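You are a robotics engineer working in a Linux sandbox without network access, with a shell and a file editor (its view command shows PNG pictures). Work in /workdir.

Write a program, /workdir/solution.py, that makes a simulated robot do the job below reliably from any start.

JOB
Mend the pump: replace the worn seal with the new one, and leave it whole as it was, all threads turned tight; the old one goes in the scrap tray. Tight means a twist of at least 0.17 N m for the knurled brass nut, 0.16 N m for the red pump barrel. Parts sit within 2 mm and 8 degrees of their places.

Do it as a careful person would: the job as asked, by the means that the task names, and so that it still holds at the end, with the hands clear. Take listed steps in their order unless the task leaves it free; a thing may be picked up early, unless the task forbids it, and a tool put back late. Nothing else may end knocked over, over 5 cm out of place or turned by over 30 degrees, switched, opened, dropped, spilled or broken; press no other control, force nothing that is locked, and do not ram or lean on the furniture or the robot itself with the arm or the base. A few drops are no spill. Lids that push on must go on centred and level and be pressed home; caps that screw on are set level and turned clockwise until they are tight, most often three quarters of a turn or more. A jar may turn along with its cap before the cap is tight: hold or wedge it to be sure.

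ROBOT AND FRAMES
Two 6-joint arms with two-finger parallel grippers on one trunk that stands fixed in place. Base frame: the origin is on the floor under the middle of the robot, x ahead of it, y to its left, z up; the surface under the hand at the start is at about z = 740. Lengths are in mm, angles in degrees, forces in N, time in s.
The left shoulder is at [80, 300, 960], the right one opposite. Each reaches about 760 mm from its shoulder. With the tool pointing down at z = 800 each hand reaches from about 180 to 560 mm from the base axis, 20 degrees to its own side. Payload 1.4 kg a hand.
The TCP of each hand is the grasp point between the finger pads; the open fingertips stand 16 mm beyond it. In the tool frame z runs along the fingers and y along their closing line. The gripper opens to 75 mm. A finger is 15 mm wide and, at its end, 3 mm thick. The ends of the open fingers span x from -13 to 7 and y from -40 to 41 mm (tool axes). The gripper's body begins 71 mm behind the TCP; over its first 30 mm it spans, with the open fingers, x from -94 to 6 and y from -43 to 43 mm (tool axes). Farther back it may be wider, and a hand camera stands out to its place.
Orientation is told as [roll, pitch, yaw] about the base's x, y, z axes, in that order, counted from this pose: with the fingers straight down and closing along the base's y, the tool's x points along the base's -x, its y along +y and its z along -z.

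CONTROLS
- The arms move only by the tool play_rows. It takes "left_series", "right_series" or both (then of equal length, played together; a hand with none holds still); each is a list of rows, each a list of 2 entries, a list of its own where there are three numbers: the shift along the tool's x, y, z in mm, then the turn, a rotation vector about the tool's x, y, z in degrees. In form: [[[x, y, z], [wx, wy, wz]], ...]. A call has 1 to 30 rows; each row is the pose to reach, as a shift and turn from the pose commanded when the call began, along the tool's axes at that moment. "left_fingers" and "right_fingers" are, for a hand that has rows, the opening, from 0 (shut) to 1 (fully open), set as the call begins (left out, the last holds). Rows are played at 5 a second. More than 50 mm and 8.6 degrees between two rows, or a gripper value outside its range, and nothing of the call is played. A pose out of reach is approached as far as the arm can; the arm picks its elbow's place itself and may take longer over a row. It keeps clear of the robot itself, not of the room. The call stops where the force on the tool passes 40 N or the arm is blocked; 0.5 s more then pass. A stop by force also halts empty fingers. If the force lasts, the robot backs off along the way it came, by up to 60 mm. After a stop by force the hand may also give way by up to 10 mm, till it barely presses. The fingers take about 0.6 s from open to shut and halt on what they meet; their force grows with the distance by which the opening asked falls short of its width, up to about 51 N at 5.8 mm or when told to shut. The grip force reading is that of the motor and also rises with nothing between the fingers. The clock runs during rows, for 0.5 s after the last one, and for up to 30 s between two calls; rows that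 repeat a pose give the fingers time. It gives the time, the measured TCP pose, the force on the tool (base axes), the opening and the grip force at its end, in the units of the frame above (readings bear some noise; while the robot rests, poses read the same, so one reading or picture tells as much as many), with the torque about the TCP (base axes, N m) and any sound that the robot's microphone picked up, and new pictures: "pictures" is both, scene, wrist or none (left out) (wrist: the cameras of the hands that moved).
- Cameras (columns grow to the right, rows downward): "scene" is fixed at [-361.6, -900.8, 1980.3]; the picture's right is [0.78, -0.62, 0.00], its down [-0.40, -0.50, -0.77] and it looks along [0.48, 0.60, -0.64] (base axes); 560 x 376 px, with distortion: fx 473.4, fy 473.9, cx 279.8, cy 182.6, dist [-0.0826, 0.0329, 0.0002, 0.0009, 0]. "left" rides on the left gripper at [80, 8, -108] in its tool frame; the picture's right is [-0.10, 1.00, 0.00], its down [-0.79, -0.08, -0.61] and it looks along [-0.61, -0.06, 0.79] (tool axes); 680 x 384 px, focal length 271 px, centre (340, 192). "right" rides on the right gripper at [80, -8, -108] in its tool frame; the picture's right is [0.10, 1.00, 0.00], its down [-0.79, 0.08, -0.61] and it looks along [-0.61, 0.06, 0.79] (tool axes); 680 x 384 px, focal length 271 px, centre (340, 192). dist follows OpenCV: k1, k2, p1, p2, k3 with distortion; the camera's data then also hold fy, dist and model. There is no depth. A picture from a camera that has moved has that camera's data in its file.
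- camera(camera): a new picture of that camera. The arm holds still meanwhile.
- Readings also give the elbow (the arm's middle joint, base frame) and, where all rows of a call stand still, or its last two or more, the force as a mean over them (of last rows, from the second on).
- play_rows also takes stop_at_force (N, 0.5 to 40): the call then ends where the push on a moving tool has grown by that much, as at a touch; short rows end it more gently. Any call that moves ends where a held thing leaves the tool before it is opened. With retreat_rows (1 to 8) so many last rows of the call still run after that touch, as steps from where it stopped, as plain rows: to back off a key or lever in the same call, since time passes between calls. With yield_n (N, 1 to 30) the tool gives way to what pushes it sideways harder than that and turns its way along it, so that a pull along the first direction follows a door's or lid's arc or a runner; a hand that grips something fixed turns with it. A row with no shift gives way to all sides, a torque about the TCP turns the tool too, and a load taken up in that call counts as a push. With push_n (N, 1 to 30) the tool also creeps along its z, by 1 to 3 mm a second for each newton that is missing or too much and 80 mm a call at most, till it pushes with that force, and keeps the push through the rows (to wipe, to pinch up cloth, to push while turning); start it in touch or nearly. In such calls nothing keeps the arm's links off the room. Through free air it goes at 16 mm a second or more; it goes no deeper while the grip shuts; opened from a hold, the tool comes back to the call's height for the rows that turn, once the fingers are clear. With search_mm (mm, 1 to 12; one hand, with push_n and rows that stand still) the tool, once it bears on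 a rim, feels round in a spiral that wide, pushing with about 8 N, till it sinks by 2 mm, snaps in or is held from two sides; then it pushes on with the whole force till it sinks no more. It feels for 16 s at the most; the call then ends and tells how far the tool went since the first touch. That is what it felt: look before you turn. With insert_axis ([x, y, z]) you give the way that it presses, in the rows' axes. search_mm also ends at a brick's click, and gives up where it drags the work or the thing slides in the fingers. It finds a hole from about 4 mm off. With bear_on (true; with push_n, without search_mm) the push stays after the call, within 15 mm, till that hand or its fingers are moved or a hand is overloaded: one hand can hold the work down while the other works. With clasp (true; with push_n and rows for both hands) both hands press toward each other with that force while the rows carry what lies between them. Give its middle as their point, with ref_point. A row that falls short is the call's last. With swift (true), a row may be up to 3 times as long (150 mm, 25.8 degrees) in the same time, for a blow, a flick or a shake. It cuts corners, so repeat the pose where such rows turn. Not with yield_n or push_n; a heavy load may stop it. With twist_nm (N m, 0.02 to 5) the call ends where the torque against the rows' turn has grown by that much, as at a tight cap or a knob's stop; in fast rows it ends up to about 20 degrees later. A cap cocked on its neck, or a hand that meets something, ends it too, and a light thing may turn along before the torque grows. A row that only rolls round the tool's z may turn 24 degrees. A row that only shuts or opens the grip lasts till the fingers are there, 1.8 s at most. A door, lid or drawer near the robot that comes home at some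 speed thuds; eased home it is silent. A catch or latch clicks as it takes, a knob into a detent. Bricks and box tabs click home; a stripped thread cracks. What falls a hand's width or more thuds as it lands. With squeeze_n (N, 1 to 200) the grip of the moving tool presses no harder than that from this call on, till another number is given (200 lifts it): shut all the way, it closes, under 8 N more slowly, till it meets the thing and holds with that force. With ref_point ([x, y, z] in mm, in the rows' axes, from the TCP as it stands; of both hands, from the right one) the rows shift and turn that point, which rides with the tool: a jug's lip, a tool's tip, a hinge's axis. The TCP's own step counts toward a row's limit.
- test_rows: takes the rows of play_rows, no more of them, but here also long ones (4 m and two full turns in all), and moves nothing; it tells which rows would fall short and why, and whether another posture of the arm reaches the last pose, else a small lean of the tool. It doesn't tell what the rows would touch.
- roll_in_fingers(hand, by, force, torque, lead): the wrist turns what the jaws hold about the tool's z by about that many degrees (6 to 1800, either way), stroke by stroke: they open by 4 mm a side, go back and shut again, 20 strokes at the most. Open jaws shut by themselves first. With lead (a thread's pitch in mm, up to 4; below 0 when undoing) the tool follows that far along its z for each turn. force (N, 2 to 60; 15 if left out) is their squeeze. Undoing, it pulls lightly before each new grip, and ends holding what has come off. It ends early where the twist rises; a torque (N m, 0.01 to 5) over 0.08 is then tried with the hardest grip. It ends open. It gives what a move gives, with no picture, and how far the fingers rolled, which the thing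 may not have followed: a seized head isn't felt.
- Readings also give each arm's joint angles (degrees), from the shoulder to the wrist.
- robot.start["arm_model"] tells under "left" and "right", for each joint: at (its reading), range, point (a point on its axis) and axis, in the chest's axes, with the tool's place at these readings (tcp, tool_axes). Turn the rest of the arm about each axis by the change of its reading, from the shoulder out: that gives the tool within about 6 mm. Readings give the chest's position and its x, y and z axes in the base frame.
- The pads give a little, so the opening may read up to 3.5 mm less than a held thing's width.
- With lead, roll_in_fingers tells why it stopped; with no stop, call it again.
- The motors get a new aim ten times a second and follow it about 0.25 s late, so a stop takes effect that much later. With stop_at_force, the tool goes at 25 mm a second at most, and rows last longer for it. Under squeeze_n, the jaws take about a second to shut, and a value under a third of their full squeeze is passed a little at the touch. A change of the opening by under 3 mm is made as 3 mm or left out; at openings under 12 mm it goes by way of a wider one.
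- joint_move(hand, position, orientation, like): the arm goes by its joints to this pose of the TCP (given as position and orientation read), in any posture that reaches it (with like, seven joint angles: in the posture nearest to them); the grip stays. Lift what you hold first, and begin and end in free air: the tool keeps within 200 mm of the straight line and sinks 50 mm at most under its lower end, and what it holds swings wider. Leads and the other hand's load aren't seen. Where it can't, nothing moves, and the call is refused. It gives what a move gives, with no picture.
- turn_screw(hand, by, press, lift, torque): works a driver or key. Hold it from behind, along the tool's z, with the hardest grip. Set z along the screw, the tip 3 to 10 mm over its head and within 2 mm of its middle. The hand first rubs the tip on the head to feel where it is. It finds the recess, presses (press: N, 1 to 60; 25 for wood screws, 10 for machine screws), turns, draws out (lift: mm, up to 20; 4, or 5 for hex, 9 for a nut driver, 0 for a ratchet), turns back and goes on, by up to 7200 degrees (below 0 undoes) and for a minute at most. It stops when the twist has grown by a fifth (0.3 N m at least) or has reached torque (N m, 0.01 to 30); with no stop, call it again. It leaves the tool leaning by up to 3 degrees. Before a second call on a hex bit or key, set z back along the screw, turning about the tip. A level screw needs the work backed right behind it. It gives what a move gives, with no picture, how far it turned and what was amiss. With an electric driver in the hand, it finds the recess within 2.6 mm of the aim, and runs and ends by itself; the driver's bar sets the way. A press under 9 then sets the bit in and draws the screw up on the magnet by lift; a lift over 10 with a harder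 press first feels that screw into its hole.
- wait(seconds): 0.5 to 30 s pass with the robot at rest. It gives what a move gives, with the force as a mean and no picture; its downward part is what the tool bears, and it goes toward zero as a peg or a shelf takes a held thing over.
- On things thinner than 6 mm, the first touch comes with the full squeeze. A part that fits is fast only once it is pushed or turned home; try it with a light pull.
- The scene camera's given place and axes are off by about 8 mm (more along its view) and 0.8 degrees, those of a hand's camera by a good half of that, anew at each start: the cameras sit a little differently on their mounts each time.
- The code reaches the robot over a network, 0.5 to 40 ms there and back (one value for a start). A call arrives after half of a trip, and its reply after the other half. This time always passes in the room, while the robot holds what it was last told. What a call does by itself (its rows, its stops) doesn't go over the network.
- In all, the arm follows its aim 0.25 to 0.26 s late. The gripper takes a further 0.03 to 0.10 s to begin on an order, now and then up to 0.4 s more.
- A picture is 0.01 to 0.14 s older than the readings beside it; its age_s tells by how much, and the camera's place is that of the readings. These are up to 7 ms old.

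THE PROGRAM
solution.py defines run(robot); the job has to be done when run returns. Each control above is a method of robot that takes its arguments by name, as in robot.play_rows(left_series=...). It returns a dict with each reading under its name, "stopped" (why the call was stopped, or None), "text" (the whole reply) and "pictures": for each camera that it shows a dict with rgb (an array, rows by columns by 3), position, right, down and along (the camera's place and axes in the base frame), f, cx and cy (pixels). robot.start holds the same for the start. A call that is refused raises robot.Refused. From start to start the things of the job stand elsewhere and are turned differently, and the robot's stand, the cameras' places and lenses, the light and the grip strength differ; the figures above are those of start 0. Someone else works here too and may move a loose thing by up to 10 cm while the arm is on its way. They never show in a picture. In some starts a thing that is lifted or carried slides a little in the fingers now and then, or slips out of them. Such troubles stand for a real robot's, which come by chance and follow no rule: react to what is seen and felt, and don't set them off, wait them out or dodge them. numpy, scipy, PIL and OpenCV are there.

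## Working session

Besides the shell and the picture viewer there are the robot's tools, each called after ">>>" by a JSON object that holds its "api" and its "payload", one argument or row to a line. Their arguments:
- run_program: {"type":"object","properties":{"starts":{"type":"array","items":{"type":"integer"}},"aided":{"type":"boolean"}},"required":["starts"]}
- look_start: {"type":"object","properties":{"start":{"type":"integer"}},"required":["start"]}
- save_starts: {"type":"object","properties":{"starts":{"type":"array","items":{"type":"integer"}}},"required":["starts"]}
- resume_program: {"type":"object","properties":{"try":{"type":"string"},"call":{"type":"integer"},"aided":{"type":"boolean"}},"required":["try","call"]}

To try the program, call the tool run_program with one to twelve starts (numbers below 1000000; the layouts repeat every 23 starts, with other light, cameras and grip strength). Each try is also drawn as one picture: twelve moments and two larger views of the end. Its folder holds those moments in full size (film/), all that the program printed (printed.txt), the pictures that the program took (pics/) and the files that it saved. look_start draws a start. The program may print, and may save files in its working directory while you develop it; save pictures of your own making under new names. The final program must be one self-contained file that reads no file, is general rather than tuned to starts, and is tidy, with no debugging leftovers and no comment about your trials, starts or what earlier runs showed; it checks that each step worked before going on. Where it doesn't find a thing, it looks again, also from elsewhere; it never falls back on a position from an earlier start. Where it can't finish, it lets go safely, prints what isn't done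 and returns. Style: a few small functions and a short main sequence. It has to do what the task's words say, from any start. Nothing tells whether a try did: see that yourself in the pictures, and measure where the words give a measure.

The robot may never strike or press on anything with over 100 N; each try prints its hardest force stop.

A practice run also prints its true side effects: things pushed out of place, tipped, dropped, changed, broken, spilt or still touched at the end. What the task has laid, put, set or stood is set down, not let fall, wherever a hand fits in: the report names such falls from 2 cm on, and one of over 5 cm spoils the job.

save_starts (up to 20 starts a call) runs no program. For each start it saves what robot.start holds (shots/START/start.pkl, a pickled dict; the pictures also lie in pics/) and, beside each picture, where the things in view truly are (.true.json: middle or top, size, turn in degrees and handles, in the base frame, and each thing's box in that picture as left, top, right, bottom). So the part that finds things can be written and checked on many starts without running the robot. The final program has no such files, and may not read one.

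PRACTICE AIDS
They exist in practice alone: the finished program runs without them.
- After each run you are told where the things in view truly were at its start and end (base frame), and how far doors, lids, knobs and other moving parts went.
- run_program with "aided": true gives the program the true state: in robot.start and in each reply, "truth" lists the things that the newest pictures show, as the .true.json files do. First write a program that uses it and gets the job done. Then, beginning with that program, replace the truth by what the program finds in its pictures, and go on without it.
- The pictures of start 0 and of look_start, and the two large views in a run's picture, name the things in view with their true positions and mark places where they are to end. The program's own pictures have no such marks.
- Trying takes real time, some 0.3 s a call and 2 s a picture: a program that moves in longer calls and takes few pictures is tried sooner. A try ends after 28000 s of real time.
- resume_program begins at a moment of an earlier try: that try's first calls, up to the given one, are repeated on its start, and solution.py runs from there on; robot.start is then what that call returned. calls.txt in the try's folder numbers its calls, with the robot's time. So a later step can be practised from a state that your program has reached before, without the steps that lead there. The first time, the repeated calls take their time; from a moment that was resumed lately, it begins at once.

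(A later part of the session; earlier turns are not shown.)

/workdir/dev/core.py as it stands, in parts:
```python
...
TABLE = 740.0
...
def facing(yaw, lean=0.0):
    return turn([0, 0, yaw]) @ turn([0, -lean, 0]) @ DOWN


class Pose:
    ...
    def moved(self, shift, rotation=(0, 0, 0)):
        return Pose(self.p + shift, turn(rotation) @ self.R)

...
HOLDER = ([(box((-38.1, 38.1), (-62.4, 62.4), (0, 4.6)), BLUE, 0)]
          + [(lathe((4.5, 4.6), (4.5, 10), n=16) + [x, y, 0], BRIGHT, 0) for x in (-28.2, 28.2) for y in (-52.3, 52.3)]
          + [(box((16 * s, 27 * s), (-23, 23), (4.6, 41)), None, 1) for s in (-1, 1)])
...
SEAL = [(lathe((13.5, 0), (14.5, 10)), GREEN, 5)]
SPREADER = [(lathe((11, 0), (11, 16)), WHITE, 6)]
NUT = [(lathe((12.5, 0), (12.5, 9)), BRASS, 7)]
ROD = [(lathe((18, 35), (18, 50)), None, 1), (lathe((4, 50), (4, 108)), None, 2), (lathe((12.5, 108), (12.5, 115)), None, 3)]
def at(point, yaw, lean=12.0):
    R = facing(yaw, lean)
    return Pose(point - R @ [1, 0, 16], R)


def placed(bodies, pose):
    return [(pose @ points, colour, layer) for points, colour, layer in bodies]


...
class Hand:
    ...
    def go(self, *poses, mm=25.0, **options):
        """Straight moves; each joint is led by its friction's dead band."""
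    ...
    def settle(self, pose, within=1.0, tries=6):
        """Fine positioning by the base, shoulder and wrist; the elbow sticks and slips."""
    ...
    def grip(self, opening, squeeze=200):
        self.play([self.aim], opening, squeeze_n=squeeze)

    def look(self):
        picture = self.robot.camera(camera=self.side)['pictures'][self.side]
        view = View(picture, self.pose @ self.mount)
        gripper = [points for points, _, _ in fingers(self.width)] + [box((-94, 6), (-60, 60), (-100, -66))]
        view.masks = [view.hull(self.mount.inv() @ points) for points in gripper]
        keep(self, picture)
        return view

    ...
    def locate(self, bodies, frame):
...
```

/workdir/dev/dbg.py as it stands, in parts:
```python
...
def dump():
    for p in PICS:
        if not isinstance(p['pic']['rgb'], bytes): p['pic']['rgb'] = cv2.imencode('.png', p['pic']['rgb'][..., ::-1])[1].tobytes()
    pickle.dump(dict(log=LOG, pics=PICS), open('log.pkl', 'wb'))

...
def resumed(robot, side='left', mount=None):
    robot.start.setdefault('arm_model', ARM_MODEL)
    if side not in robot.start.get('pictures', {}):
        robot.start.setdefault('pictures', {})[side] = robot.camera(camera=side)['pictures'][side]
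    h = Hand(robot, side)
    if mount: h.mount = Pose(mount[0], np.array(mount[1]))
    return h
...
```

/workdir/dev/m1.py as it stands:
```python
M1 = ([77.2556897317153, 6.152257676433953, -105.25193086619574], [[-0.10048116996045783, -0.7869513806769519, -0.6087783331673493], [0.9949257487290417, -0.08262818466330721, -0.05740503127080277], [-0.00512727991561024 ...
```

```bash
cd /workdir; cat dev/dbg.py dev/m1.py dev/e7.py dev/rl.py; cat runs/009_start1/printed.txt | head -150; ls runs/009_start1 runs/009_start1/pics
```

```text
import pickle, sys, copy
LOG, PICS = [], []
np.set_printoptions(suppress=True, linewidth=200)
def trace(h, r):
    fr = sys._getframe(2); names = []
    while fr and len(names) < 4 and fr.f_code.co_name != 'run':
        names.append(fr.f_code.co_name); fr = fr.f_back
    tag = '<'.join(n for n in names if n not in ('play', 'note', '<module>', 'main', 'run'))[:28]
    aim = getattr(h, 'aim', h.read)
    LOG.append(dict(tag=tag, side=h.side, r={k: v for k, v in r.items() if k != 'pictures'}, aim=(aim.p, aim.R), err=(h.error.p, h.error.R)))
    e = Rotation.from_matrix(h.pose.R @ DOWN).as_euler('xyz', degrees=True)
    print(f"{r['time']:6.1f} {h.side[0]} {tag:14s} p={np.round(h.pose.p, 1)} o={np.round(e, 1)} miss={np.round(getattr(h, 'goal', aim).p - h.read.p, 1)} F={h.force} T={h.torque} w={h.width} g={r[h.side + '_gripper_force']}")
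    extra = [l for l in r['text'].split('\n') if not l.startswith(('left_', 'right_', 'time', 'chest', 'left joints allow', 'right joints allow', 'stops so far'))]
    if extra: print('       !', ' | '.join(extra)[:300])
def keep(h, pic):
    PICS.append(dict(side=h.side, pic=dict(pic), read=(h.read.p, h.read.R), err=(h.error.p, h.error.R), mount=(h.mount.p, h.mount.R), width=float(h.width), q=h.q, t=LOG[-1]['r']['time'], tag=sys._getframe(2).f_code.co_name + '<' + sys._getframe(3).f_code.co_name))
    print(f'       pic {len(PICS) - 1}')
def dump():
    for p in PICS:
        if not isinstance(p['pic']['rgb'], bytes): p['pic']['rgb'] = cv2.imencode('.png', p['pic']['rgb'][..., ::-1])[1].tobytes()
    pickle.dump(dict(log=LOG, pics=PICS), open('log.pkl', 'wb'))

ARM_MODEL = {'left': {'at': [0.15, 26.46, 0.01, 93.45, 59.75, 90.59, -0.53], 'range': [[-148.0, 173.0], [-88.0, 118.0], [0.0, 0.0], [2.0, 175.0], [-88.0, 88.0], [2.0, 178.0], [-118.0, 118.0]], 'point': [[60.0, 300.0, -40.9], [80.0, 299.9, 0.0], [80.0, 299.9, 0.0], [197.6, 299.6, 236.4], [439.9, 299.0, 166.2], [479.8, 298.9, 92.4], [440.5, 299.4, 56.9]], 'axis': [[0.0, 0.0, -1.0], [0.0026, 1.0, 0.0], [0.0, 0.0, 0.0], [0.0026, 1.0, 0.0], [0.0026, 1.0, 0.0], [1.0, -0.0026, 0.0059], [-0.0059, -0.0103, 0.9999]], 'slides': [False, False, False, False, False, False, False], 'tcp': [397.3, 301.2, -74.3], 'tool_axes': [[-0.9999, 0.0119, -0.0058], [0.0118, 0.9999, 0.0104], [0.0059, 0.0103, -0.9999]]}, 'right': {'at': [-0.41, 26.56, 0.0, 93.54, 59.45, 89.33, -0.39], 'range': [[-148.0, 173.0], [-88.0, 118.0], [0.0, 0.0], [2.0, 175.0], [-88.0, 88.0], [2.0, 178.0], [-118.0, 118.0]], 'point': [[60.0, -300.0, -40.9], [80.0, -300.1, 0.0], [80.0, -300.1, 0.0], [198.0, -301.0, 236.1], [440.1, -302.7, 165.2], [480.2, -303.0, 91.5],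 [440.9, -302.3, 55.9]], 'axis': [[0.0, 0.0, 1.0], [0.0071, 1.0, 0.0], [0.0, 0.0, 0.0], [0.0071, 1.0, 0.0], [0.0071, 1.0, 0.0], [-0.9999, 0.0071, -0.0079], [0.008, 0.0117, -0.9999]], 'slides': [False, False, False, False, False, False, False], 'tcp': [398.0, -300.8, -75.5], 'tool_axes': [[-1.0, 0.0003, -0.008], [0.0002, 0.9999, 0.0117], [0.008, 0.0117, -0.9999]]}}
def resumed(robot, side='left', mount=None):
    robot.start.setdefault('arm_model', ARM_MODEL)
    if side not in robot.start.get('pictures', {}):
        robot.start.setdefault('pictures', {})[side] = robot.camera(camera=side)['pictures'][side]
    h = Hand(robot, side)
    if mount: h.mount = Pose(mount[0], np.array(mount[1]))
    return h
def truth(robot, cam='left'):
    out = {t['name']: t for t in robot.camera(camera=cam).get('truth', [])}
    print('   TRUTH', {k: (t['centre'], t['yaw'], t['tilt']) for k, t in out.items() if any(w in k for w in ('seal', 'spreader', 'nut', 'barrel'))})
    return out
M1 = ([77.2556897317153, 6.152257676433953, -105.25193086619574], [[-0.10048116996045783, -0.7869513806769519, -0.6087783331673493], [0.9949257487290417, -0.08262818466330721, -0.05740503127080277], [-0.005127279915610248, -0.6114573636402499, 0.7912607683000474]])
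def run(robot):
    try: main(robot)
    finally: dump()
def main(robot):
    L = resumed(robot, 'left', M1)
    pump = Pose([477, 105, TABLE])
    P = lambda z, xy=pump.p: np.r_[xy[:2], TABLE + z]
    def stack(seal=True, spreader=True, nut=0):
        return HOLDER + ROD + (placed([(SEAL[0][0], None, 5)], Pose([0, 0, 115])) if seal else []) + (placed(SPREADER, Pose([0, 0, 118])) if spreader else []) + (placed(NUT, Pose([0, 0, 134 + nut])) if nut is not None else [])
    L.go(at(P(160), -25, 30).moved([-30, 10, 0]), at(P(165), -25))
    L.locate(stack(), pump)
    L.go(at(P(160), -100), opening=50)
    L.go(at(P(135.5), -100))
    for k in range(24):
        rise = k * .42
        L.locate(stack(nut=rise), pump)
        L.settle(at(P(135.5 + rise), -100))
        L.grip(0, 30)
        L.go(*[at(P(136 + rise), y) for y in range(-70, 51, 30)])
        z = L.read.p[2]
        L.go(at(P(143 + rise), 50))
        if L.read.p[2] - z > 3: break
        L.go(at(P(136 + rise), 50))
        L.grip(50)
        L.go(*[at(P(136 + rise), y) for y in range(20, -101, -30)])
        if k % 3 == 0: truth(robot)
    L.look()
    L.go(at(P(160), 50))
    L.look()
    L.go(at(P(160), -25))
    L.look()
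    def put(xy, z, yaw=-25):
        L.go(at(P(160, xy), yaw), at(P(25, xy), yaw))
        L.look()
        L.go(at(P(z - 3, xy), yaw), mm=5)
        L.look()
        L.grip(50)
        L.look()
        L.go(at(P(25, xy), yaw))
        L.look()
        L.go(at(P(60, xy), yaw))
        L.look(); truth(robot)
        L.go(at(P(160, xy), yaw))
    put([320, 150], 1.5)
    L.go(at(P(160), -25))
    L.locate(stack(nut=None), pump)
    L.go(at(P(128), -25))
    L.locate(stack(nut=None), pump)
    L.settle(at(P(128), -25))
    L.grip(0, 20)
    for z in (135, 145, 170):
        L.go(at(P(z), -25), mm=5); L.look()
    put([320, 90], 10)
    L.go(at(P(160), -25))
    L.locate(stack(nut=None, spreader=False), pump)
    L.go(at(P(116), -25))
    L.locate(stack(nut=None, spreader=False), pump)
    L.settle(at(P(116), -25))
    L.grip(0, 15)
    for z in (123, 135, 160):
        L.go(at(P(z), -25), mm=5); L.look()
    L.go(at(P(160, [358, -49]), -50), at(P(40, [358, -49]), -50))
    L.look()
    L.go(at(P(5, [358, -49]), -50), mm=8)
    L.grip(42)
    L.look()
    L.go(at(P(160, [358, -49]), -50)); L.look(); truth(robot)
    for z, yaw, lean in ((160, -25, 12), (150, -25, 25), (145, 30, 12)):
        L.go(at(P(z), yaw, lean))
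        L.locate(stack(nut=None, spreader=False, seal=False), pump)
import sys; sys.path.insert(0,'/workdir/dev')
from core import *
import pickle, glob
np.set_printoptions(suppress=True, linewidth=200)
def load(run):
    d=pickle.load(open(glob.glob(f'/workdir/runs/{run}*/log.pkl')[0],'rb'))
    for p in d['pics']: p['pic']['rgb']=cv2.imdecode(np.frombuffer(p['pic']['rgb'],np.uint8),1)[...,::-1].copy()
    return d
 200.9 l __init__<resumed p=[443.2 120.5 857.5] o=[  1.6 -44.9 -27.6] miss=[0. 0. 0.] F=[ 6.6 -2.8 -1.5] T=[-0.06  0.17 -0.02] w=70.2 g=0.0
       ! taken
 202.7 l go             p=[471.2 104.4 926.9] o=[  0.5 -12.7 -25.8] miss=[ 3.7  1.6 -6. ] F=[-10.    4.3  -3.1] T=[-0.05 -0.09  0.02] w=70.2 g=0.0
       pic 0
   locate 0.71 [-1.6 -1.6  1.2] [-0.5 -0.6  2.3] true [469.6 102.8 928.1]
 205.8 l go             p=[475.8 106.4 922.1] o=[   1.3  -11.5 -100.5] miss=[ 1.6  0.9 -6.2] F=[-8.8  3.9 -1.5] T=[ 0.   -0.06  0.05] w=49.9 g=0.1
 206.5 l go             p=[475.5 106.6 898.6] o=[   1.   -11.4 -100.4] miss=[ 1.9  0.7 -7.2] F=[1.  0.  2.4] T=[0.08 0.11 0.07] w=49.9 g=0.0
       pic 1
   locate 0.78 [-1.   2.8  0.8] [ 0.1 -0.4  2.6] true [476.1 111.  898.2]
 207.4 l settle         p=[476.3 107.1 892. ] o=[   0.9  -10.9 -100.5] miss=[ 1.1  0.2 -0.6] F=[-2.4  0.8  1.9] T=[ 0.04  0.09 -0.01] w=49.9 g=0.1
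 208.1 l settle         p=[476.9 107.3 886.6] o=[   0.9  -10.7 -100.4] miss=[0.5 0.  4.8] F=[-1.4  1.   1.8] T=[-0.01  0.06  0.01] w=49.9 g=0.0
 208.9 l settle         p=[475.8 108.8 887.7] o=[   0.9  -10.9 -100.5] miss=[ 1.6 -1.5  3.7] F=[12.3 -5.8  1.7] T=[0.05 0.09 0.08] w=49.9 g=0.0
 209.6 l settle         p=[476.7 105.8 893.6] o=[   2.3  -10.8 -101. ] miss=[ 0.7  1.5 -2.2] F=[-0.4  1.8 -1.7] T=[-0.06  0.04 -0.1 ] w=49.9 g=0.1
 210.4 l settle         p=[476.6 106.9 891.5] o=[   2.2  -10.9 -100.9] miss=[ 0.8  0.4 -0.1] F=[ 5.9 -3.1  1.1] T=[-0.04  0.08  0.  ] w=49.9 g=0.1
 212.1 l grip           p=[477.  106.6 891.7] o=[   2.4  -10.8 -101. ] miss=[ 0.4  0.7 -0.3] F=[ 9.1 -3.8  1.6] T=[ 0.02 -0.02 -0.08] w=23.8 g=28.0
 216.1 l go             p=[492.5  96.2 895.9] o=[  1.1 -17.4 -28.6] miss=[0. 0. 0.] F=[-0.3 -0.2 -1. ] T=[-0.04 -0.06 -0.02] w=0.0 g=44.4
       ! stopped in row 13 (left hand): the held thing left the tool; the commanded pose is now the measured one
 219.0 l go             p=[472.4 105.7 900.6] o=[  0.8 -12.   49.7] miss=[ 3.1 -2.5 -1.7] F=[-11.    5.7  -3.3] T=[-0.12 -0.02 -0.13] w=0.0 g=44.2
       pic 2
 219.8 l go             p=[472.4 106.3 918. ] o=[  0.9 -11.9  49.8] miss=[ 3.1 -3.1 -2.1] F=[-5.1  1.7 -2.6] T=[-0.12 -0.07 -0.05] w=0.0 g=44.5
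       pic 3
 222.6 l go             p=[470.5 109.9 910.5] o=[  0.1 -10.3 -24.7] miss=[ 4.4 -3.9  5.4] F=[ 9.2 -3.1  1.4] T=[0.1  0.04 0.14] w=0.0 g=45.1
       pic 4
 225.8 l go<put         p=[309.6 154.7 784.3] o=[  0.  -10.6 -24.8] miss=[ 8.3 -3.7 -3.4] F=[-0.2 -0.6  3.3] T=[-0.02  0.15  0.01] w=0.0 g=44.6
       pic 5
 227.6 l go<put         p=[308.6 154.4 757.7] o=[  0.1 -10.5 -24.9] miss=[ 9.3 -3.4 -3.3] F=[0.7 0.4 2.1] T=[-0.03  0.06 -0.04] w=0.0 g=44.4
       pic 6
 228.6 l grip<put       p=[308.4 154.7 757.3] o=[  0.  -10.5 -24.8] miss=[ 9.5 -3.7 -2.9] F=[ 1.7 -1.6  3. ] T=[-0.01 -0.01  0.02] w=49.9 g=0.0
       pic 7
 229.6 l go<put         p=[310.7 153.6 782.9] o=[  0.  -10.6 -24.8] miss=[ 7.2 -2.6 -2. ] F=[ 4.  -1.6 -4.6] T=[-0.03 -0.01 -0.1 ] w=49.9 g=0.0
       pic 8
 230.6 l go<put         p=[311.  153.2 817.7] o=[  0.  -10.7 -24.9] miss=[ 6.9 -2.2 -1.8] F=[-0.9  1.1 -3. ] T=[-0.12 -0.05 -0.03] w=49.9 g=0.2
       pic 9
   TRUTH {'new seal': ([538.0, 7.0, 745.0], -40.0, 0), 'red pump barrel': ([396.0, 291.0, 804.0], 46.0, 0)}
 232.0 l go<put         p=[312.6 153.  916.7] o=[  0.  -10.6 -25. ] miss=[ 5.3 -2.  -0.8] F=[-2.7  3.2 -3.2] T=[-0.14 -0.05 -0.1 ] w=49.9 g=0.0
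 234.0 l go             p=[471.5 109.5 917.5] o=[  0.5 -10.9 -25. ] miss=[ 3.4 -3.5 -1.6] F=[-10.9   4.8  -3.3] T=[ 0.05 -0.1   0.07] w=49.9 g=0.0
       pic 10
   locate 0.75 [-3.1  0.6  0. ] [-1.  -1.3  2.1] true [469.4 107.3 916.7]
 235.0 l go             p=[471.5 109.7 886.6] o=[  0.1 -11.2 -25. ] miss=[ 3.4 -3.7 -2.8] F=[ 0.6 -1.2  2. ] T=[-0.01  0.07 -0.02] w=49.9 g=0.2
       pic 11
   locate 0.74 [-3.4  0.1 -0.2] [-1.1 -1.5  2.2] true [471.2 109.2 886.4]
 235.9 l settle         p=[474.3 106.9 883.1] o=[  0.  -11.9 -24.9] miss=[ 0.6 -0.9  0.8] F=[ 0.2 -0.9  1.4] T=[0.04 0.09 0.06] w=49.9 g=0.1
 236.6 l settle         p=[474.6 104.7 883.3] o=[  0.1 -12.2 -25.2] miss=[0.3 1.3 0.6] F=[ 4.4 -0.8  0.9] T=[-0.06  0.12  0.02] w=49.9 g=0.0
 237.4 l settle         p=[475.6 106.5 883.4] o=[  0.  -12.3 -25. ] miss=[-0.7 -0.5  0.5] F=[-1.3  0.   0.1] T=[-0.05  0.01  0.05] w=49.9 g=0.0
 238.2 l settle         p=[474.6 104.5 883.6] o=[  0.1 -12.3 -25.1] miss=[0.3 1.5 0.3] F=[-1.4  1.6 -0.7] T=[-0.07 -0.05 -0.03] w=49.9 g=0.2
 238.9 l settle         p=[473.7 106.8 883.2] o=[  0.  -11.9 -24.9] miss=[ 1.2 -0.8  0.7] F=[ 0.8  0.3 -0.7] T=[-0.02 -0.07  0.05] w=49.9 g=0.1
 239.7 l settle         p=[473.6 106.5 883.4] o=[ -0.1 -11.9 -25. ] miss=[ 1.3 -0.5  0.5] F=[ 2.7 -2.4 -0.5] T=[-0.01  0.    0.03] w=49.9 g=0.0
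 242.4 l grip           p=[473.  105.5 883.2] o=[ -0.2 -11.9 -25. ] miss=[1.9 0.5 0.7] F=[ 4.2 -2.5 -0.5] T=[-0.03 -0.03  0.03] w=23.0 g=16.1
 243.4 l go             p=[472.3 106.1 883.2] o=[ -0.2 -11.5 -25. ] miss=[ 2.6 -0.1  7.7] F=[-6.1  2.4 -7. ] T=[0.03 0.07 0.05] w=23.0 g=17.3
       pic 12
 244.4 l go             p=[472.3 107.1 885. ] o=[ -0.3 -10.5 -24.7] miss=[ 2.6 -1.1 15.9] F=[-10.7   4.8  -9.6] T=[-0.05  0.05  0.02] w=23.0 g=16.0
       pic 13
 246.0 l go             p=[470.8 107.2 894.4] o=[ -0.3  -8.9 -24.7] miss=[ 4.1 -1.2 31.5] F=[ -6.9   2.4 -11.8] T=[0.   0.07 0.08] w=22.6 g=16.5
       pic 14
 247.9 l go<put         p=[382.1 100.5 919.4] o=[  1.1 -11.1 -24.9] miss=[0. 0. 0.] F=[0.7 0.3 1.3] T=[ 0.14 -0.09 -0.03] w=0.0 g=15.0
       ! stopped in row 5 (left hand): the held thing left the tool; the commanded pose is now the measured one
       pic 15
 254.5 l go<put         p=[324.6  92.1 781.3] o=[  0.2 -11.9 -25.2] miss=[ -6.7  -1.1 -18.4] F=[0.6 0.7 2.7] T=[ 0.    0.06 -0.05] w=0.0 g=14.7
 255.8 l go<put         p=[317.   91.4 763.2] o=[ -0.1 -11.9 -24.9] miss=[ 0.9 -0.4 -0.3] F=[2.  0.3 2.6] T=[0.11 0.06 0.  ] w=0.0 g=15.3
       pic 16
 257.0 l grip<put       p=[316.8  91.7 762.2] o=[  0.  -11.7 -24.9] miss=[ 1.1 -0.7  0.7] F=[-0.5  0.5  1.3] T=[ 0.05  0.01 -0.04] w=49.9 g=0.1
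       pic 17
 257.8 l go<put         p=[315.3  93.3 777.7] o=[  0.2 -11.3 -25. ] miss=[ 2.6 -2.3  3.2] F=[ 2.5 -1.8 -3.5] T=[ 0.    0.07 -0.04] w=49.9 g=0.0
       pic 18
 258.8 l go<put         p=[316.4  90.6 813.6] o=[  0.  -11.8 -25.1] miss=[1.5 0.4 2.3] F=[ 0.4  2.2 -3.1] T=[-0.07 -0.04 -0.06] w=49.9 g=0.0
       pic 19
   TRUTH {'new seal': ([538.0, 7.0, 745.0], -40.0, 0), 'red pump barrel': ([396.0, 291.0, 804.0], 46.0, 0)}
 260.2 l go<put         p=[318.2  90.8 913.7] o=[  0.  -11.8 -25.1] miss=[-0.3  0.2  2.2] F=[ 2.4 -2.3 -1.5] T=[-0.07 -0.05 -0.01] w=49.9 g=0.0
 262.2 l go             p=[474.9 106.5 918.3] o=[  0.2 -12.4 -24.9] miss=[ 0.  -0.5 -2.4] F=[-9.9  4.9 -3. ] T=[ 0.05 -0.11  0.09] w=49.9 g=0.1
       pic 20
   locate 0.89 [-2.5 -1.2  0.6] [-0.3 -1.1  2.4] true [475.8 105.2 919.1]
 263.2 l go             p=[474.4 105.8 871.7] o=[  0.4 -11.9 -25. ] miss=[0.5 0.2 0.1] F=[ 7.5 -4.2  1.1] T=[0.08 0.06 0.08] w=49.9 g=0.1
       pic 21
   locate 0.87 [-2.1 -0.6 -0.4] [-0.4 -0.9  2.4] true [474.8 106.4 870.7]
 264.1 l settle         p=[475.5 106.5 870.5] o=[  0.4 -11.9 -25. ] miss=[-0.7 -0.6  1.3] F=[ 5.4 -3.   0.7] T=[0.05 0.03 0.02] w=49.9 g=0.0
 264.8 l settle         p=[474.8 105.2 870.3] o=[  0.4 -11.9 -25.2] miss=[0.  0.7 1.5] F=[ 2.5 -2.  -0.5] T=[-0.02 -0.04  0.02] w=49.9 g=0.0
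 265.6 l settle         p=[475.3 105.9 870.6] o=[  0.4 -11.9 -25.1] miss=[-0.5  0.   1.2] F=[ 5.  -2.4 -0.9] T=[ 0.02 -0.05  0.01] w=49.9 g=0.1
 266.3 l settle         p=[475.1 106.  870.7] o=[  0.4 -11.8 -25.1] miss=[-0.3 -0.1  1.1] F=[ 4.1 -1.3 -0.3] T=[-0.02 -0.06  0.03] w=49.9 g=0.2
 267.1 l settle         p=[473.5 105.8 871.1] o=[  0.4 -11.5 -25.1] miss=[1.3 0.1 0.7] F=[-0.8  0.5 -2.1] T=[-0.07 -0.06 -0.05] w=49.9 g=0.1
 267.8 l settle         p=[475.2 106.  872.9] o=[  0.4 -11.9 -25.1] miss=[-0.4 -0.1 -1.1] F=[ 2.2 -0.4 -0.9] T=[-0.03  0.02 -0.01] w=49.9 g=0.1
 270.1 l grip           p=[475.6 105.4 874.6] o=[  0.3 -12.3 -25. ] miss=[-0.8  0.5 -2.8] F=[ 5.5 -2.9  0.7] T=[-0.14  0.03  0.05] w=28.1 g=14.6
 271.1 l go             p=[475.6 105.4 875. ] o=[  0.2 -12.3 -25. ] miss=[-0.8  0.5  3.8] F=[ 5.2 -2.8 -3. ] T=[-0.01  0.05 -0.07] w=28.1 g=14.8
       pic 22
 272.3 l go             p=[474.9 106.  878.3] o=[  0.1 -11.4 -25. ] miss=[-0.1 -0.1 12.5] F=[-9.9  4.9 -8.3] T=[ 0.05 -0.02  0.  ] w=27.7 g=14.2
       pic 23
 273.9 l go             p=[475.9 105.6 895.2] o=[ -0.  -11.3 -25. ] miss=[-1.1  0.3 20.6] F=[ -4.6   1.7 -11. ] T=[ 0.14 -0.09  0.03] w=22.6 g=14.3
       pic 24
 275.5 l go             p=[428.1  32.6 910.9] o=[  3.3 -13.1 -38.6] miss=[0. 0. 0.] F=[-4.3  3.6 -1. ] T=[-0.09  0.05  0.04] w=11.3 g=0.1
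       ! stopped in row 5 (left hand): the held thing left the tool; the commanded pose is now the measured one
       pic 25
 280.9 l go             p=[357.8 -43.4 762.4] o=[  0.1 -11.7 -49.3] miss=[-1.4 -3.8 -1.6] F=[-2.8  4.4  4.4] T=[-0.01 -0.05  0.06] w=0.0 g=5.2
 281.9 l grip           p=[358.6 -45.1 762.8] o=[  0.1 -12.  -49.3] miss=[-2.2 -2.1 -2. ] F=[-3.1  3.1  2.8] T=[ 0.   -0.04  0.04] w=41.7 g=0.1
       pic 26
 283.8 l go             p=[357.2 -45.3 910.8] o=[ -0.  -11.4 -49.7] miss=[-0.8 -1.9  5. ] F=[-0.6  0.9 -4.5] T=[-0.06 -0.14 -0.09] w=41.7 g=0.1
       pic 27
   TRUTH {'new seal': ([538.0, 7.0, 745.0], -40.0, 0), 'red pump barrel': ([396.0, 291.0, 804.0], 46.0, 0)}
 286.1 l go             p=[476.  109.2 916.9] o=[  0.2 -12.2 -24.8] miss=[-1.2 -3.3 -1.1] F=[-6.   2.6 -0.2] T=[-0.03 -0.04  0.  ] w=41.7 g=0.1
       pic 28
   locate 0.88 [-3.8 -1.7  0.7] [-0.3 -1.3  2.4] true [474.3 108.1 918. ]
 287.1 l go             p=[473.6 109.9 902.1] o=[  0.3 -24.4 -24.6] miss=[-1.9 -2.5  2.9] F=[ 7.8 -4.3  1.2] T=[0.09 0.04 0.01] w=41.7 g=0.0
       pic 29
   locate 0.82 [-1.5  0.5  0. ] [-1.1 -0.2  2. ] true [475.9 112.1 901.4]
 289.5 l go             p=[475.3 106.5 901.8] o=[  0.1 -11.9  30.1] miss=[-0.3 -2.6 -0.9] F=[-9.4  4.5 -3.7] T=[-0.05 -0.03 -0.07] w=41.7 g=0.0
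       pic 30
   locate 0.86 [-1.6 -1.3  0.6] [-0.7 -1.7  2.1] true [475.2 104.7 902.4]
runs/009_start1:
calls.txt
film
film.png
log.pkl
pics
printed.txt
solution.py

runs/009_start1/pics:
164_left.json
164_left.png
166_left.json
166_left.png
169_left.json
169_left.png
179_left.json
179_left.png
182_left.json
182_left.png
184_left.json
184_left.png
186_left.json
186_left.png
188_left.json
188_left.png
190_left.json
190_left.png
192_left.json
192_left.png
194_left.json
194_left.png
195_left.json
195_left.png
199_left.json
199_left.png
201_left.json
201_left.png
210_left.json
210_left.png
213_left.json
213_left.png
215_left.json
215_left.png
217_left.json
217_left.png
220_left.json
220_left.png
222_left.json
222_left.png
225_left.json
225_left.png
227_left.json
227_left.png
228_left.json
228_left.png
231_left.json
231_left.png
233_left.json
233_left.png
242_left.json
242_left.png
245_left.json
245_left.png
247_left.json
247_left.png
249_left.json
249_left.png
252_left.json
252_left.png
254_left.json
254_left.png
255_left.json
255_left.png
257_left.json
257_left.png
260_left.json
260_left.png
262_left.json
262_left.png
```

```bash
cd /workdir; cat dev/mont.py; P=runs/009_start1/pics; python3 dev/mont.py /tmp/m.png 3 2 $P/164_left.png@190,60,490,384 $P/166_left.png@190,60,490,384 $P/169_left.png@190,60,490,384 $P/179_left.png@190,60,490,384 $P/201_left.png@190,60,490,384 $P/210_left.png@190,60,490,384
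```

```text
import sys, glob
from PIL import Image, ImageDraw
# usage: mont.py out cols scale files...
out, cols, sc = sys.argv[1], int(sys.argv[2]), float(sys.argv[3])
fs = sys.argv[4:]
ims = []
for f in fs:
    crop = None
    if '@' in f: f, c = f.split('@'); crop = tuple(int(x) for x in c.split(','))
    i = Image.open(f).convert('RGB')
    if crop: i = i.crop(crop)
    i = i.resize((int(i.size[0]*sc), int(i.size[1]*sc)), Image.LANCZOS)
    ImageDraw.Draw(i).text((3, 3), f.split('/')[-1], fill=(255, 255, 0))
    ims.append(i)
W = max(i.size[0] for i in ims); H = max(i.size[1] for i in ims)
o = Image.new('RGB', (W*cols, H*((len(ims)+cols-1)//cols)))
for k, i in enumerate(ims): o.paste(i, ((k % cols)*W, (k//cols)*H))
o.save(out)
```

View /tmp/m.png

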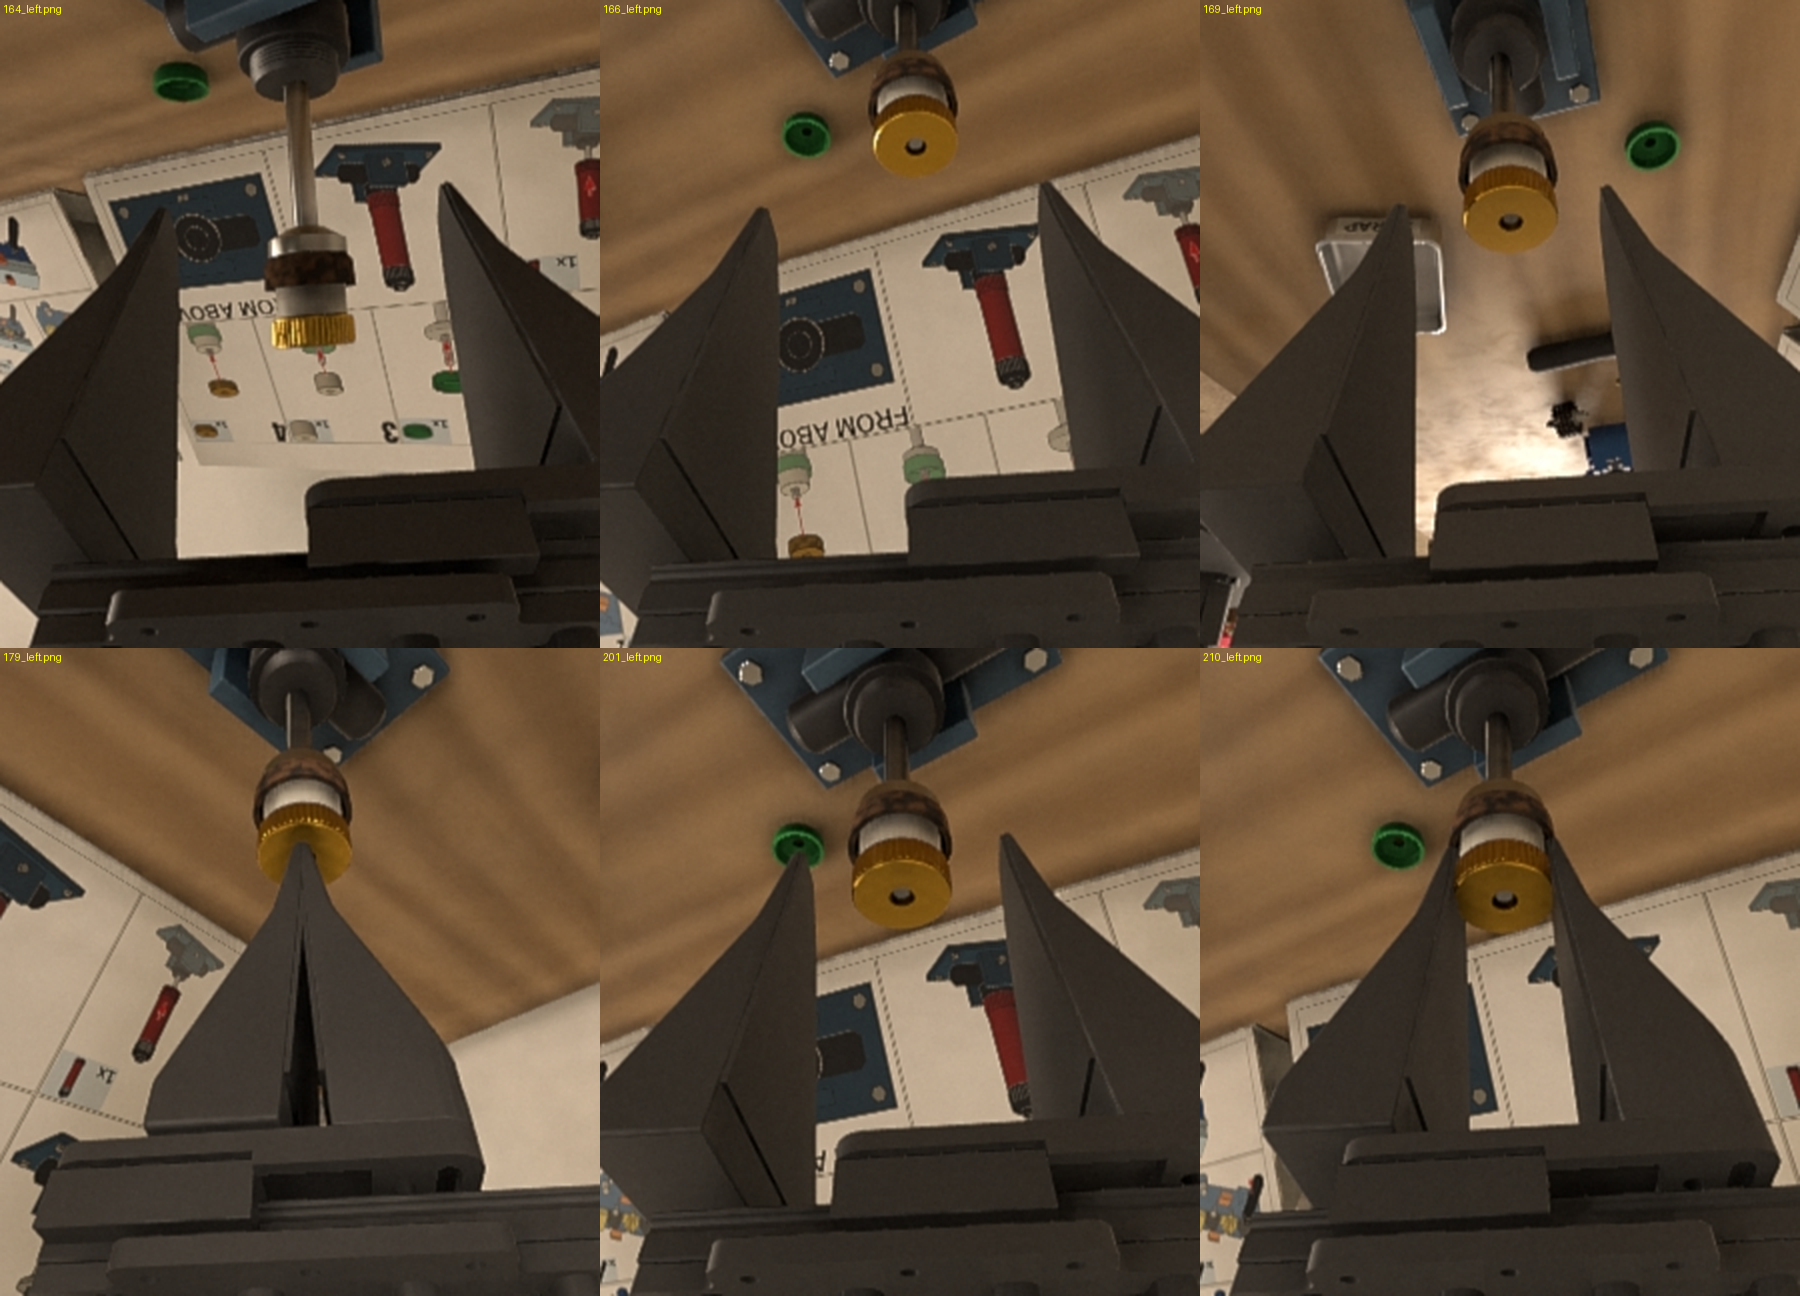

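```bash
cd /workdir/dev; cat > e8.py <<'EOF'
def run(robot):
    try: main(robot)
    finally: dump()
def hold(point, yaw, lean=12.0, tool=(-2, 0, 7)):
    R = facing(yaw, lean)
    return Pose(point - R @ tool, R)
def main(robot):
    L = resumed(robot, 'left', M1)
    pump = Pose([477, 105, TABLE])
    P = lambda z, xy=pump.p: np.r_[xy[:2], TABLE + z]
    def stack(seal=True, spreader=True, nut=0):
        return HOLDER + ROD + (placed([(SEAL[0][0], None, 5)], Pose([0, 0, 115])) if seal else []) + (placed(SPREADER, Pose([0, 0, 118])) if spreader else []) + (placed(NUT, Pose([0, 0, 134 + nut])) if nut is not None else [])
    def tr():
        t = {t['name']: t for t in robot.camera(camera='left').get('truth', [])}
        print('   TRUTH', {k: (t['centre'], t['yaw'], t['tilt']) for k, t in t.items() if 'nut' in k})
    L.go(at(P(160), -25, 30).moved([-30, 10, 0]), at(P(165), -25))
    L.locate(stack(), pump)
    L.go(at(P(160), -100), opening=50)
    L.locate(stack(), pump)
    L.go(hold(P(139.5), -100))
    L.locate(stack(), pump)
    L.settle(hold(P(139), -100))
    tr()
    L.grip(0)
    L.look()
    for y in range(-90, 51, 10):
        L.go(hold(P(139), y))
        tr()
        if L.stopped: return
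    L.look()
    L.grip(50)
    for k in range(1, 20):
        rise = k * .35
        L.go(*[hold(P(139 + rise), y) for y in range(20, -101, -30)])
        L.locate(stack(nut=rise), pump)
        L.settle(hold(P(139 + rise), -100), 1.5)
        L.grip(0)
        L.go(*[hold(P(139 + rise), y) for y in range(-70, 51, 30)])
        if L.stopped: return
        z = L.read.p[2]
        L.go(hold(P(149 + rise), 50))
        tr()
        if L.read.p[2] - z > 4: break
        L.go(hold(P(139 + rise), 50))
        L.grip(50)
    L.look()
    L.go(at(P(160), 50))
    L.look()
    L.go(at(P(160), -25))
    L.look()
EOF
cat core.py dbg.py m1.py e8.py > ../solution.py
```

```text
(no output)
```

>>> {"api": "resume_program", "payload": {
  "try": "008_start1",
  "call": 138,
  "aided": true
}}

```text
start 1: the program ran to its end; ended at 480 s after 206 calls; force stops 0; side effects: pp nut is still touched; picture: runs/010_start1/film.png
truly, at the start (base frame, mm): new seal middle [538.0, 7.0, 745.0], turned -40.0 degrees; red pump barrel middle [477.0, 105.0, 854.0], turned -90.0 degrees; scrap top [358.0, -49.0, 744.0], turned 162.0 degrees; brush wheel middle [437.0, -290.0, 756.0], turned -75.0 degrees; front orange clip middle [432.0, -433.0, 776.0], turned to 80.0 degrees (shut 0.0, open 80.0); brush wheel middle [517.0, -300.0, 756.0], turned -84.0 degrees; paddle wheel middle [512.0, -235.0, 756.0], turned -100.0 degrees; black handle middle [470.0, -180.0, 751.0], turned -86.0 degrees; blue cleaner tub middle [461.0, -425.0, 764.0], turned -90.0 degrees; back orange clip middle [512.0, -433.0, 776.0], turned to 80.0 degrees (shut 0.0, open 80.0); yellow sponge middle [437.0, -550.0, 767.0], turned -76.0 degrees; scrap tray middle [358.0, -49.0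, 751.0], turned 162.0 degrees; leaflet middle [726.0, -425.0, 873.0], turned -90.0 degrees; clear cleaner lid middle [517.0, -615.0, 758.0], turned -87.0 degrees; leaflet middle [739.0, 32.0, 873.0], turned -96.0 degrees
truly, at the end (base frame, mm): new seal middle [538.0, 7.0, 745.0], turned -40.0 degrees; white spreader middle [477.0, 105.0, 866.0], turned -90.0 degrees; knurled brass nut middle [474.0, 103.0, 905.0], turned -65.0 degrees; red pump barrel middle [396.0, 291.0, 804.0], turned 46.0 degrees; worn seal middle [477.0, 105.0, 860.0], turned -90.0 degrees; scrap top [358.0, -49.0, 744.0], turned 162.0 degrees; brush wheel middle [437.0, -290.0, 756.0], turned -75.0 degrees; front orange clip middle [432.0, -433.0, 776.0], turned to 80.0 degrees (shut 0.0, open 80.0); brush wheel middle [517.0, -300.0, 756.0], turned -84.0 degrees; paddle wheel middle [512.0, -235.0, 756.0], turned -100.0 degrees; black handle middle [470.0, -180.0, 751.0], turned -86.0 degrees; blue cleaner tub middle [461.0, -425.0, 764.0], turned -90.0 degrees; back orange clip middle [512.0, -433.0, 776.0], turned to 80.0 degrees (shut 0.0, open 80.0); scrap tray middle [358.0, -49.0, 751.0], turned 162.0 degrees; yellow sponge middle [437.0, -550.0, 767.0], turned -76.0 degrees; leaflet middle [739.0, 32.0, 873.0], turned -96.0 degrees
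truly, parts that move: front orange clip turns from 0 (shut) to 80 (open) degrees: 80 at the start, 80 to 80 on the way, 80 at the end; back orange clip turns from 0 (shut) to 80 (open) degrees: 80 at the start, 80 to 80 on the way, 80 at the end
 -0.8] F=[-1.1  0.3  1. ] T=[0.11 0.08 0.04] w=50.3 g=0.0
 451.3 l settle         p=[476.9 108.6 885.9] o=[   0.6  -11.1 -100.3] miss=[ 0.7 -0.2  4.1] F=[-4.7  2.3  1.1] T=[-0.11 -0.06  0.06] w=50.3 g=0.0
 452.0 l settle         p=[474.9 109.8 886.5] o=[   0.1  -10.9 -100.1] miss=[ 2.7 -1.4  3.5] F=[-0.2 -0.8 -1.8] T=[-0.06 -0.02  0.  ] w=50.3 g=0.2
 452.8 l settle         p=[477.1 108.9 889.2] o=[   1.   -11.  -100.3] miss=[ 0.5 -0.5  0.8] F=[ 5.6 -2.1 -0.5] T=[ 0.    0.06 -0.04] w=50.3 g=0.0
 453.7 l grip           p=[478.6 109.5 889.3] o=[   1.3  -11.  -100.3] miss=[-1.  -1.1  0.7] F=[ 8.1 -3.6  0.5] T=[0.07 0.25 0.03] w=23.8 g=58.3
 459.2 l go             p=[473.7 107.1 889.3] o=[  1.  -13.8  49.5] miss=[ 1.2 -4.7  0.7] F=[-7.7  5.2  0.3] T=[ 0.1   0.16 -0.13] w=23.4 g=58.1
 460.0 l go             p=[473.4 108.  889.9] o=[  1.2 -13.6  49.5] miss=[ 1.5 -5.6 10.1] F=[-3.5  1.9 -4. ] T=[ 0.04 -0.07 -0.1 ] w=23.4 g=57.6
   TRUTH {'knurled brass nut': ([477.0, 105.0, 884.0], -140.0, 0)}
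 460.8 l go             p=[474.2 107.7 889. ] o=[  1.  -13.7  49.6] miss=[ 0.7 -5.3  1. ] F=[ 7.5 -4.   3.6] T=[ 0.    0.08 -0.01] w=23.4 g=58.7
 462.6 l grip           p=[473.7 107.3 889. ] o=[  1.1 -13.8  49.4] miss=[ 1.2 -4.9  1. ] F=[-0.7  0.4 -0.3] T=[-0.01 -0.02 -0.04] w=50.3 g=0.0
 468.1 l go             p=[476.4 107.7 895.3] o=[   0.9  -11.4 -100.5] miss=[ 1.2  0.7 -4.9] F=[-4.   2.4 -0.2] T=[ 0.14 -0.03  0.1 ] w=50.3 g=0.2
       pic 18
   locate 0.78 [-0.7  4.   0.5] [ 0.  -0.3  2.7] true [476.2 107.8 895.4]
 468.9 l settle         p=[477.5 107.2 891.2] o=[   0.9  -11.2 -100.5] miss=[ 0.1  1.1 -0.9] F=[-6.9  4.1  0. ] T=[ 0.02  0.11 -0.01] w=50.3 g=0.1
 469.9 l grip           p=[477.4 107.4 891.4] o=[   0.9  -11.2 -100.5] miss=[ 0.2  0.9 -1.1] F=[0.9 0.  1.9] T=[-0.01 -0.08  0.03] w=23.8 g=57.8
 475.4 l go             p=[473.6 101.9 894.2] o=[ -0.5 -12.9  49.8] miss=[ 1.2  0.5 -3.9] F=[-4.9  2.7 -1.8] T=[-0.11 -0.03 -0.11] w=23.8 g=58.3
 476.2 l go             p=[473.6 102.2 904.1] o=[ -0.4 -12.8  49.9] miss=[ 1.2  0.2 -3.8] F=[-4.1  1.5 -1.4] T=[-0.1  -0.02 -0.04] w=23.8 g=58.0
   TRUTH {'knurled brass nut': ([476.0, 98.0, 897.0], 10.0, 3)}
       pic 19
 477.0 l go             p=[473.4 102.8 918.4] o=[ -0.3 -12.7  49.8] miss=[ 2.1  0.4 -2.6] F=[-4.7  0.5 -2.6] T=[-0.02 -0.04  0.05] w=23.8 g=58.2
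       pic 20
 479.8 l go             p=[471.7 106.5 913.4] o=[  1.  -11.7 -25.4] miss=[ 3.2 -0.5  2.4] F=[ 1.8 -0.2  0.6] T=[0.06 0.02 0.09] w=23.8 g=58.3
       pic 21
```

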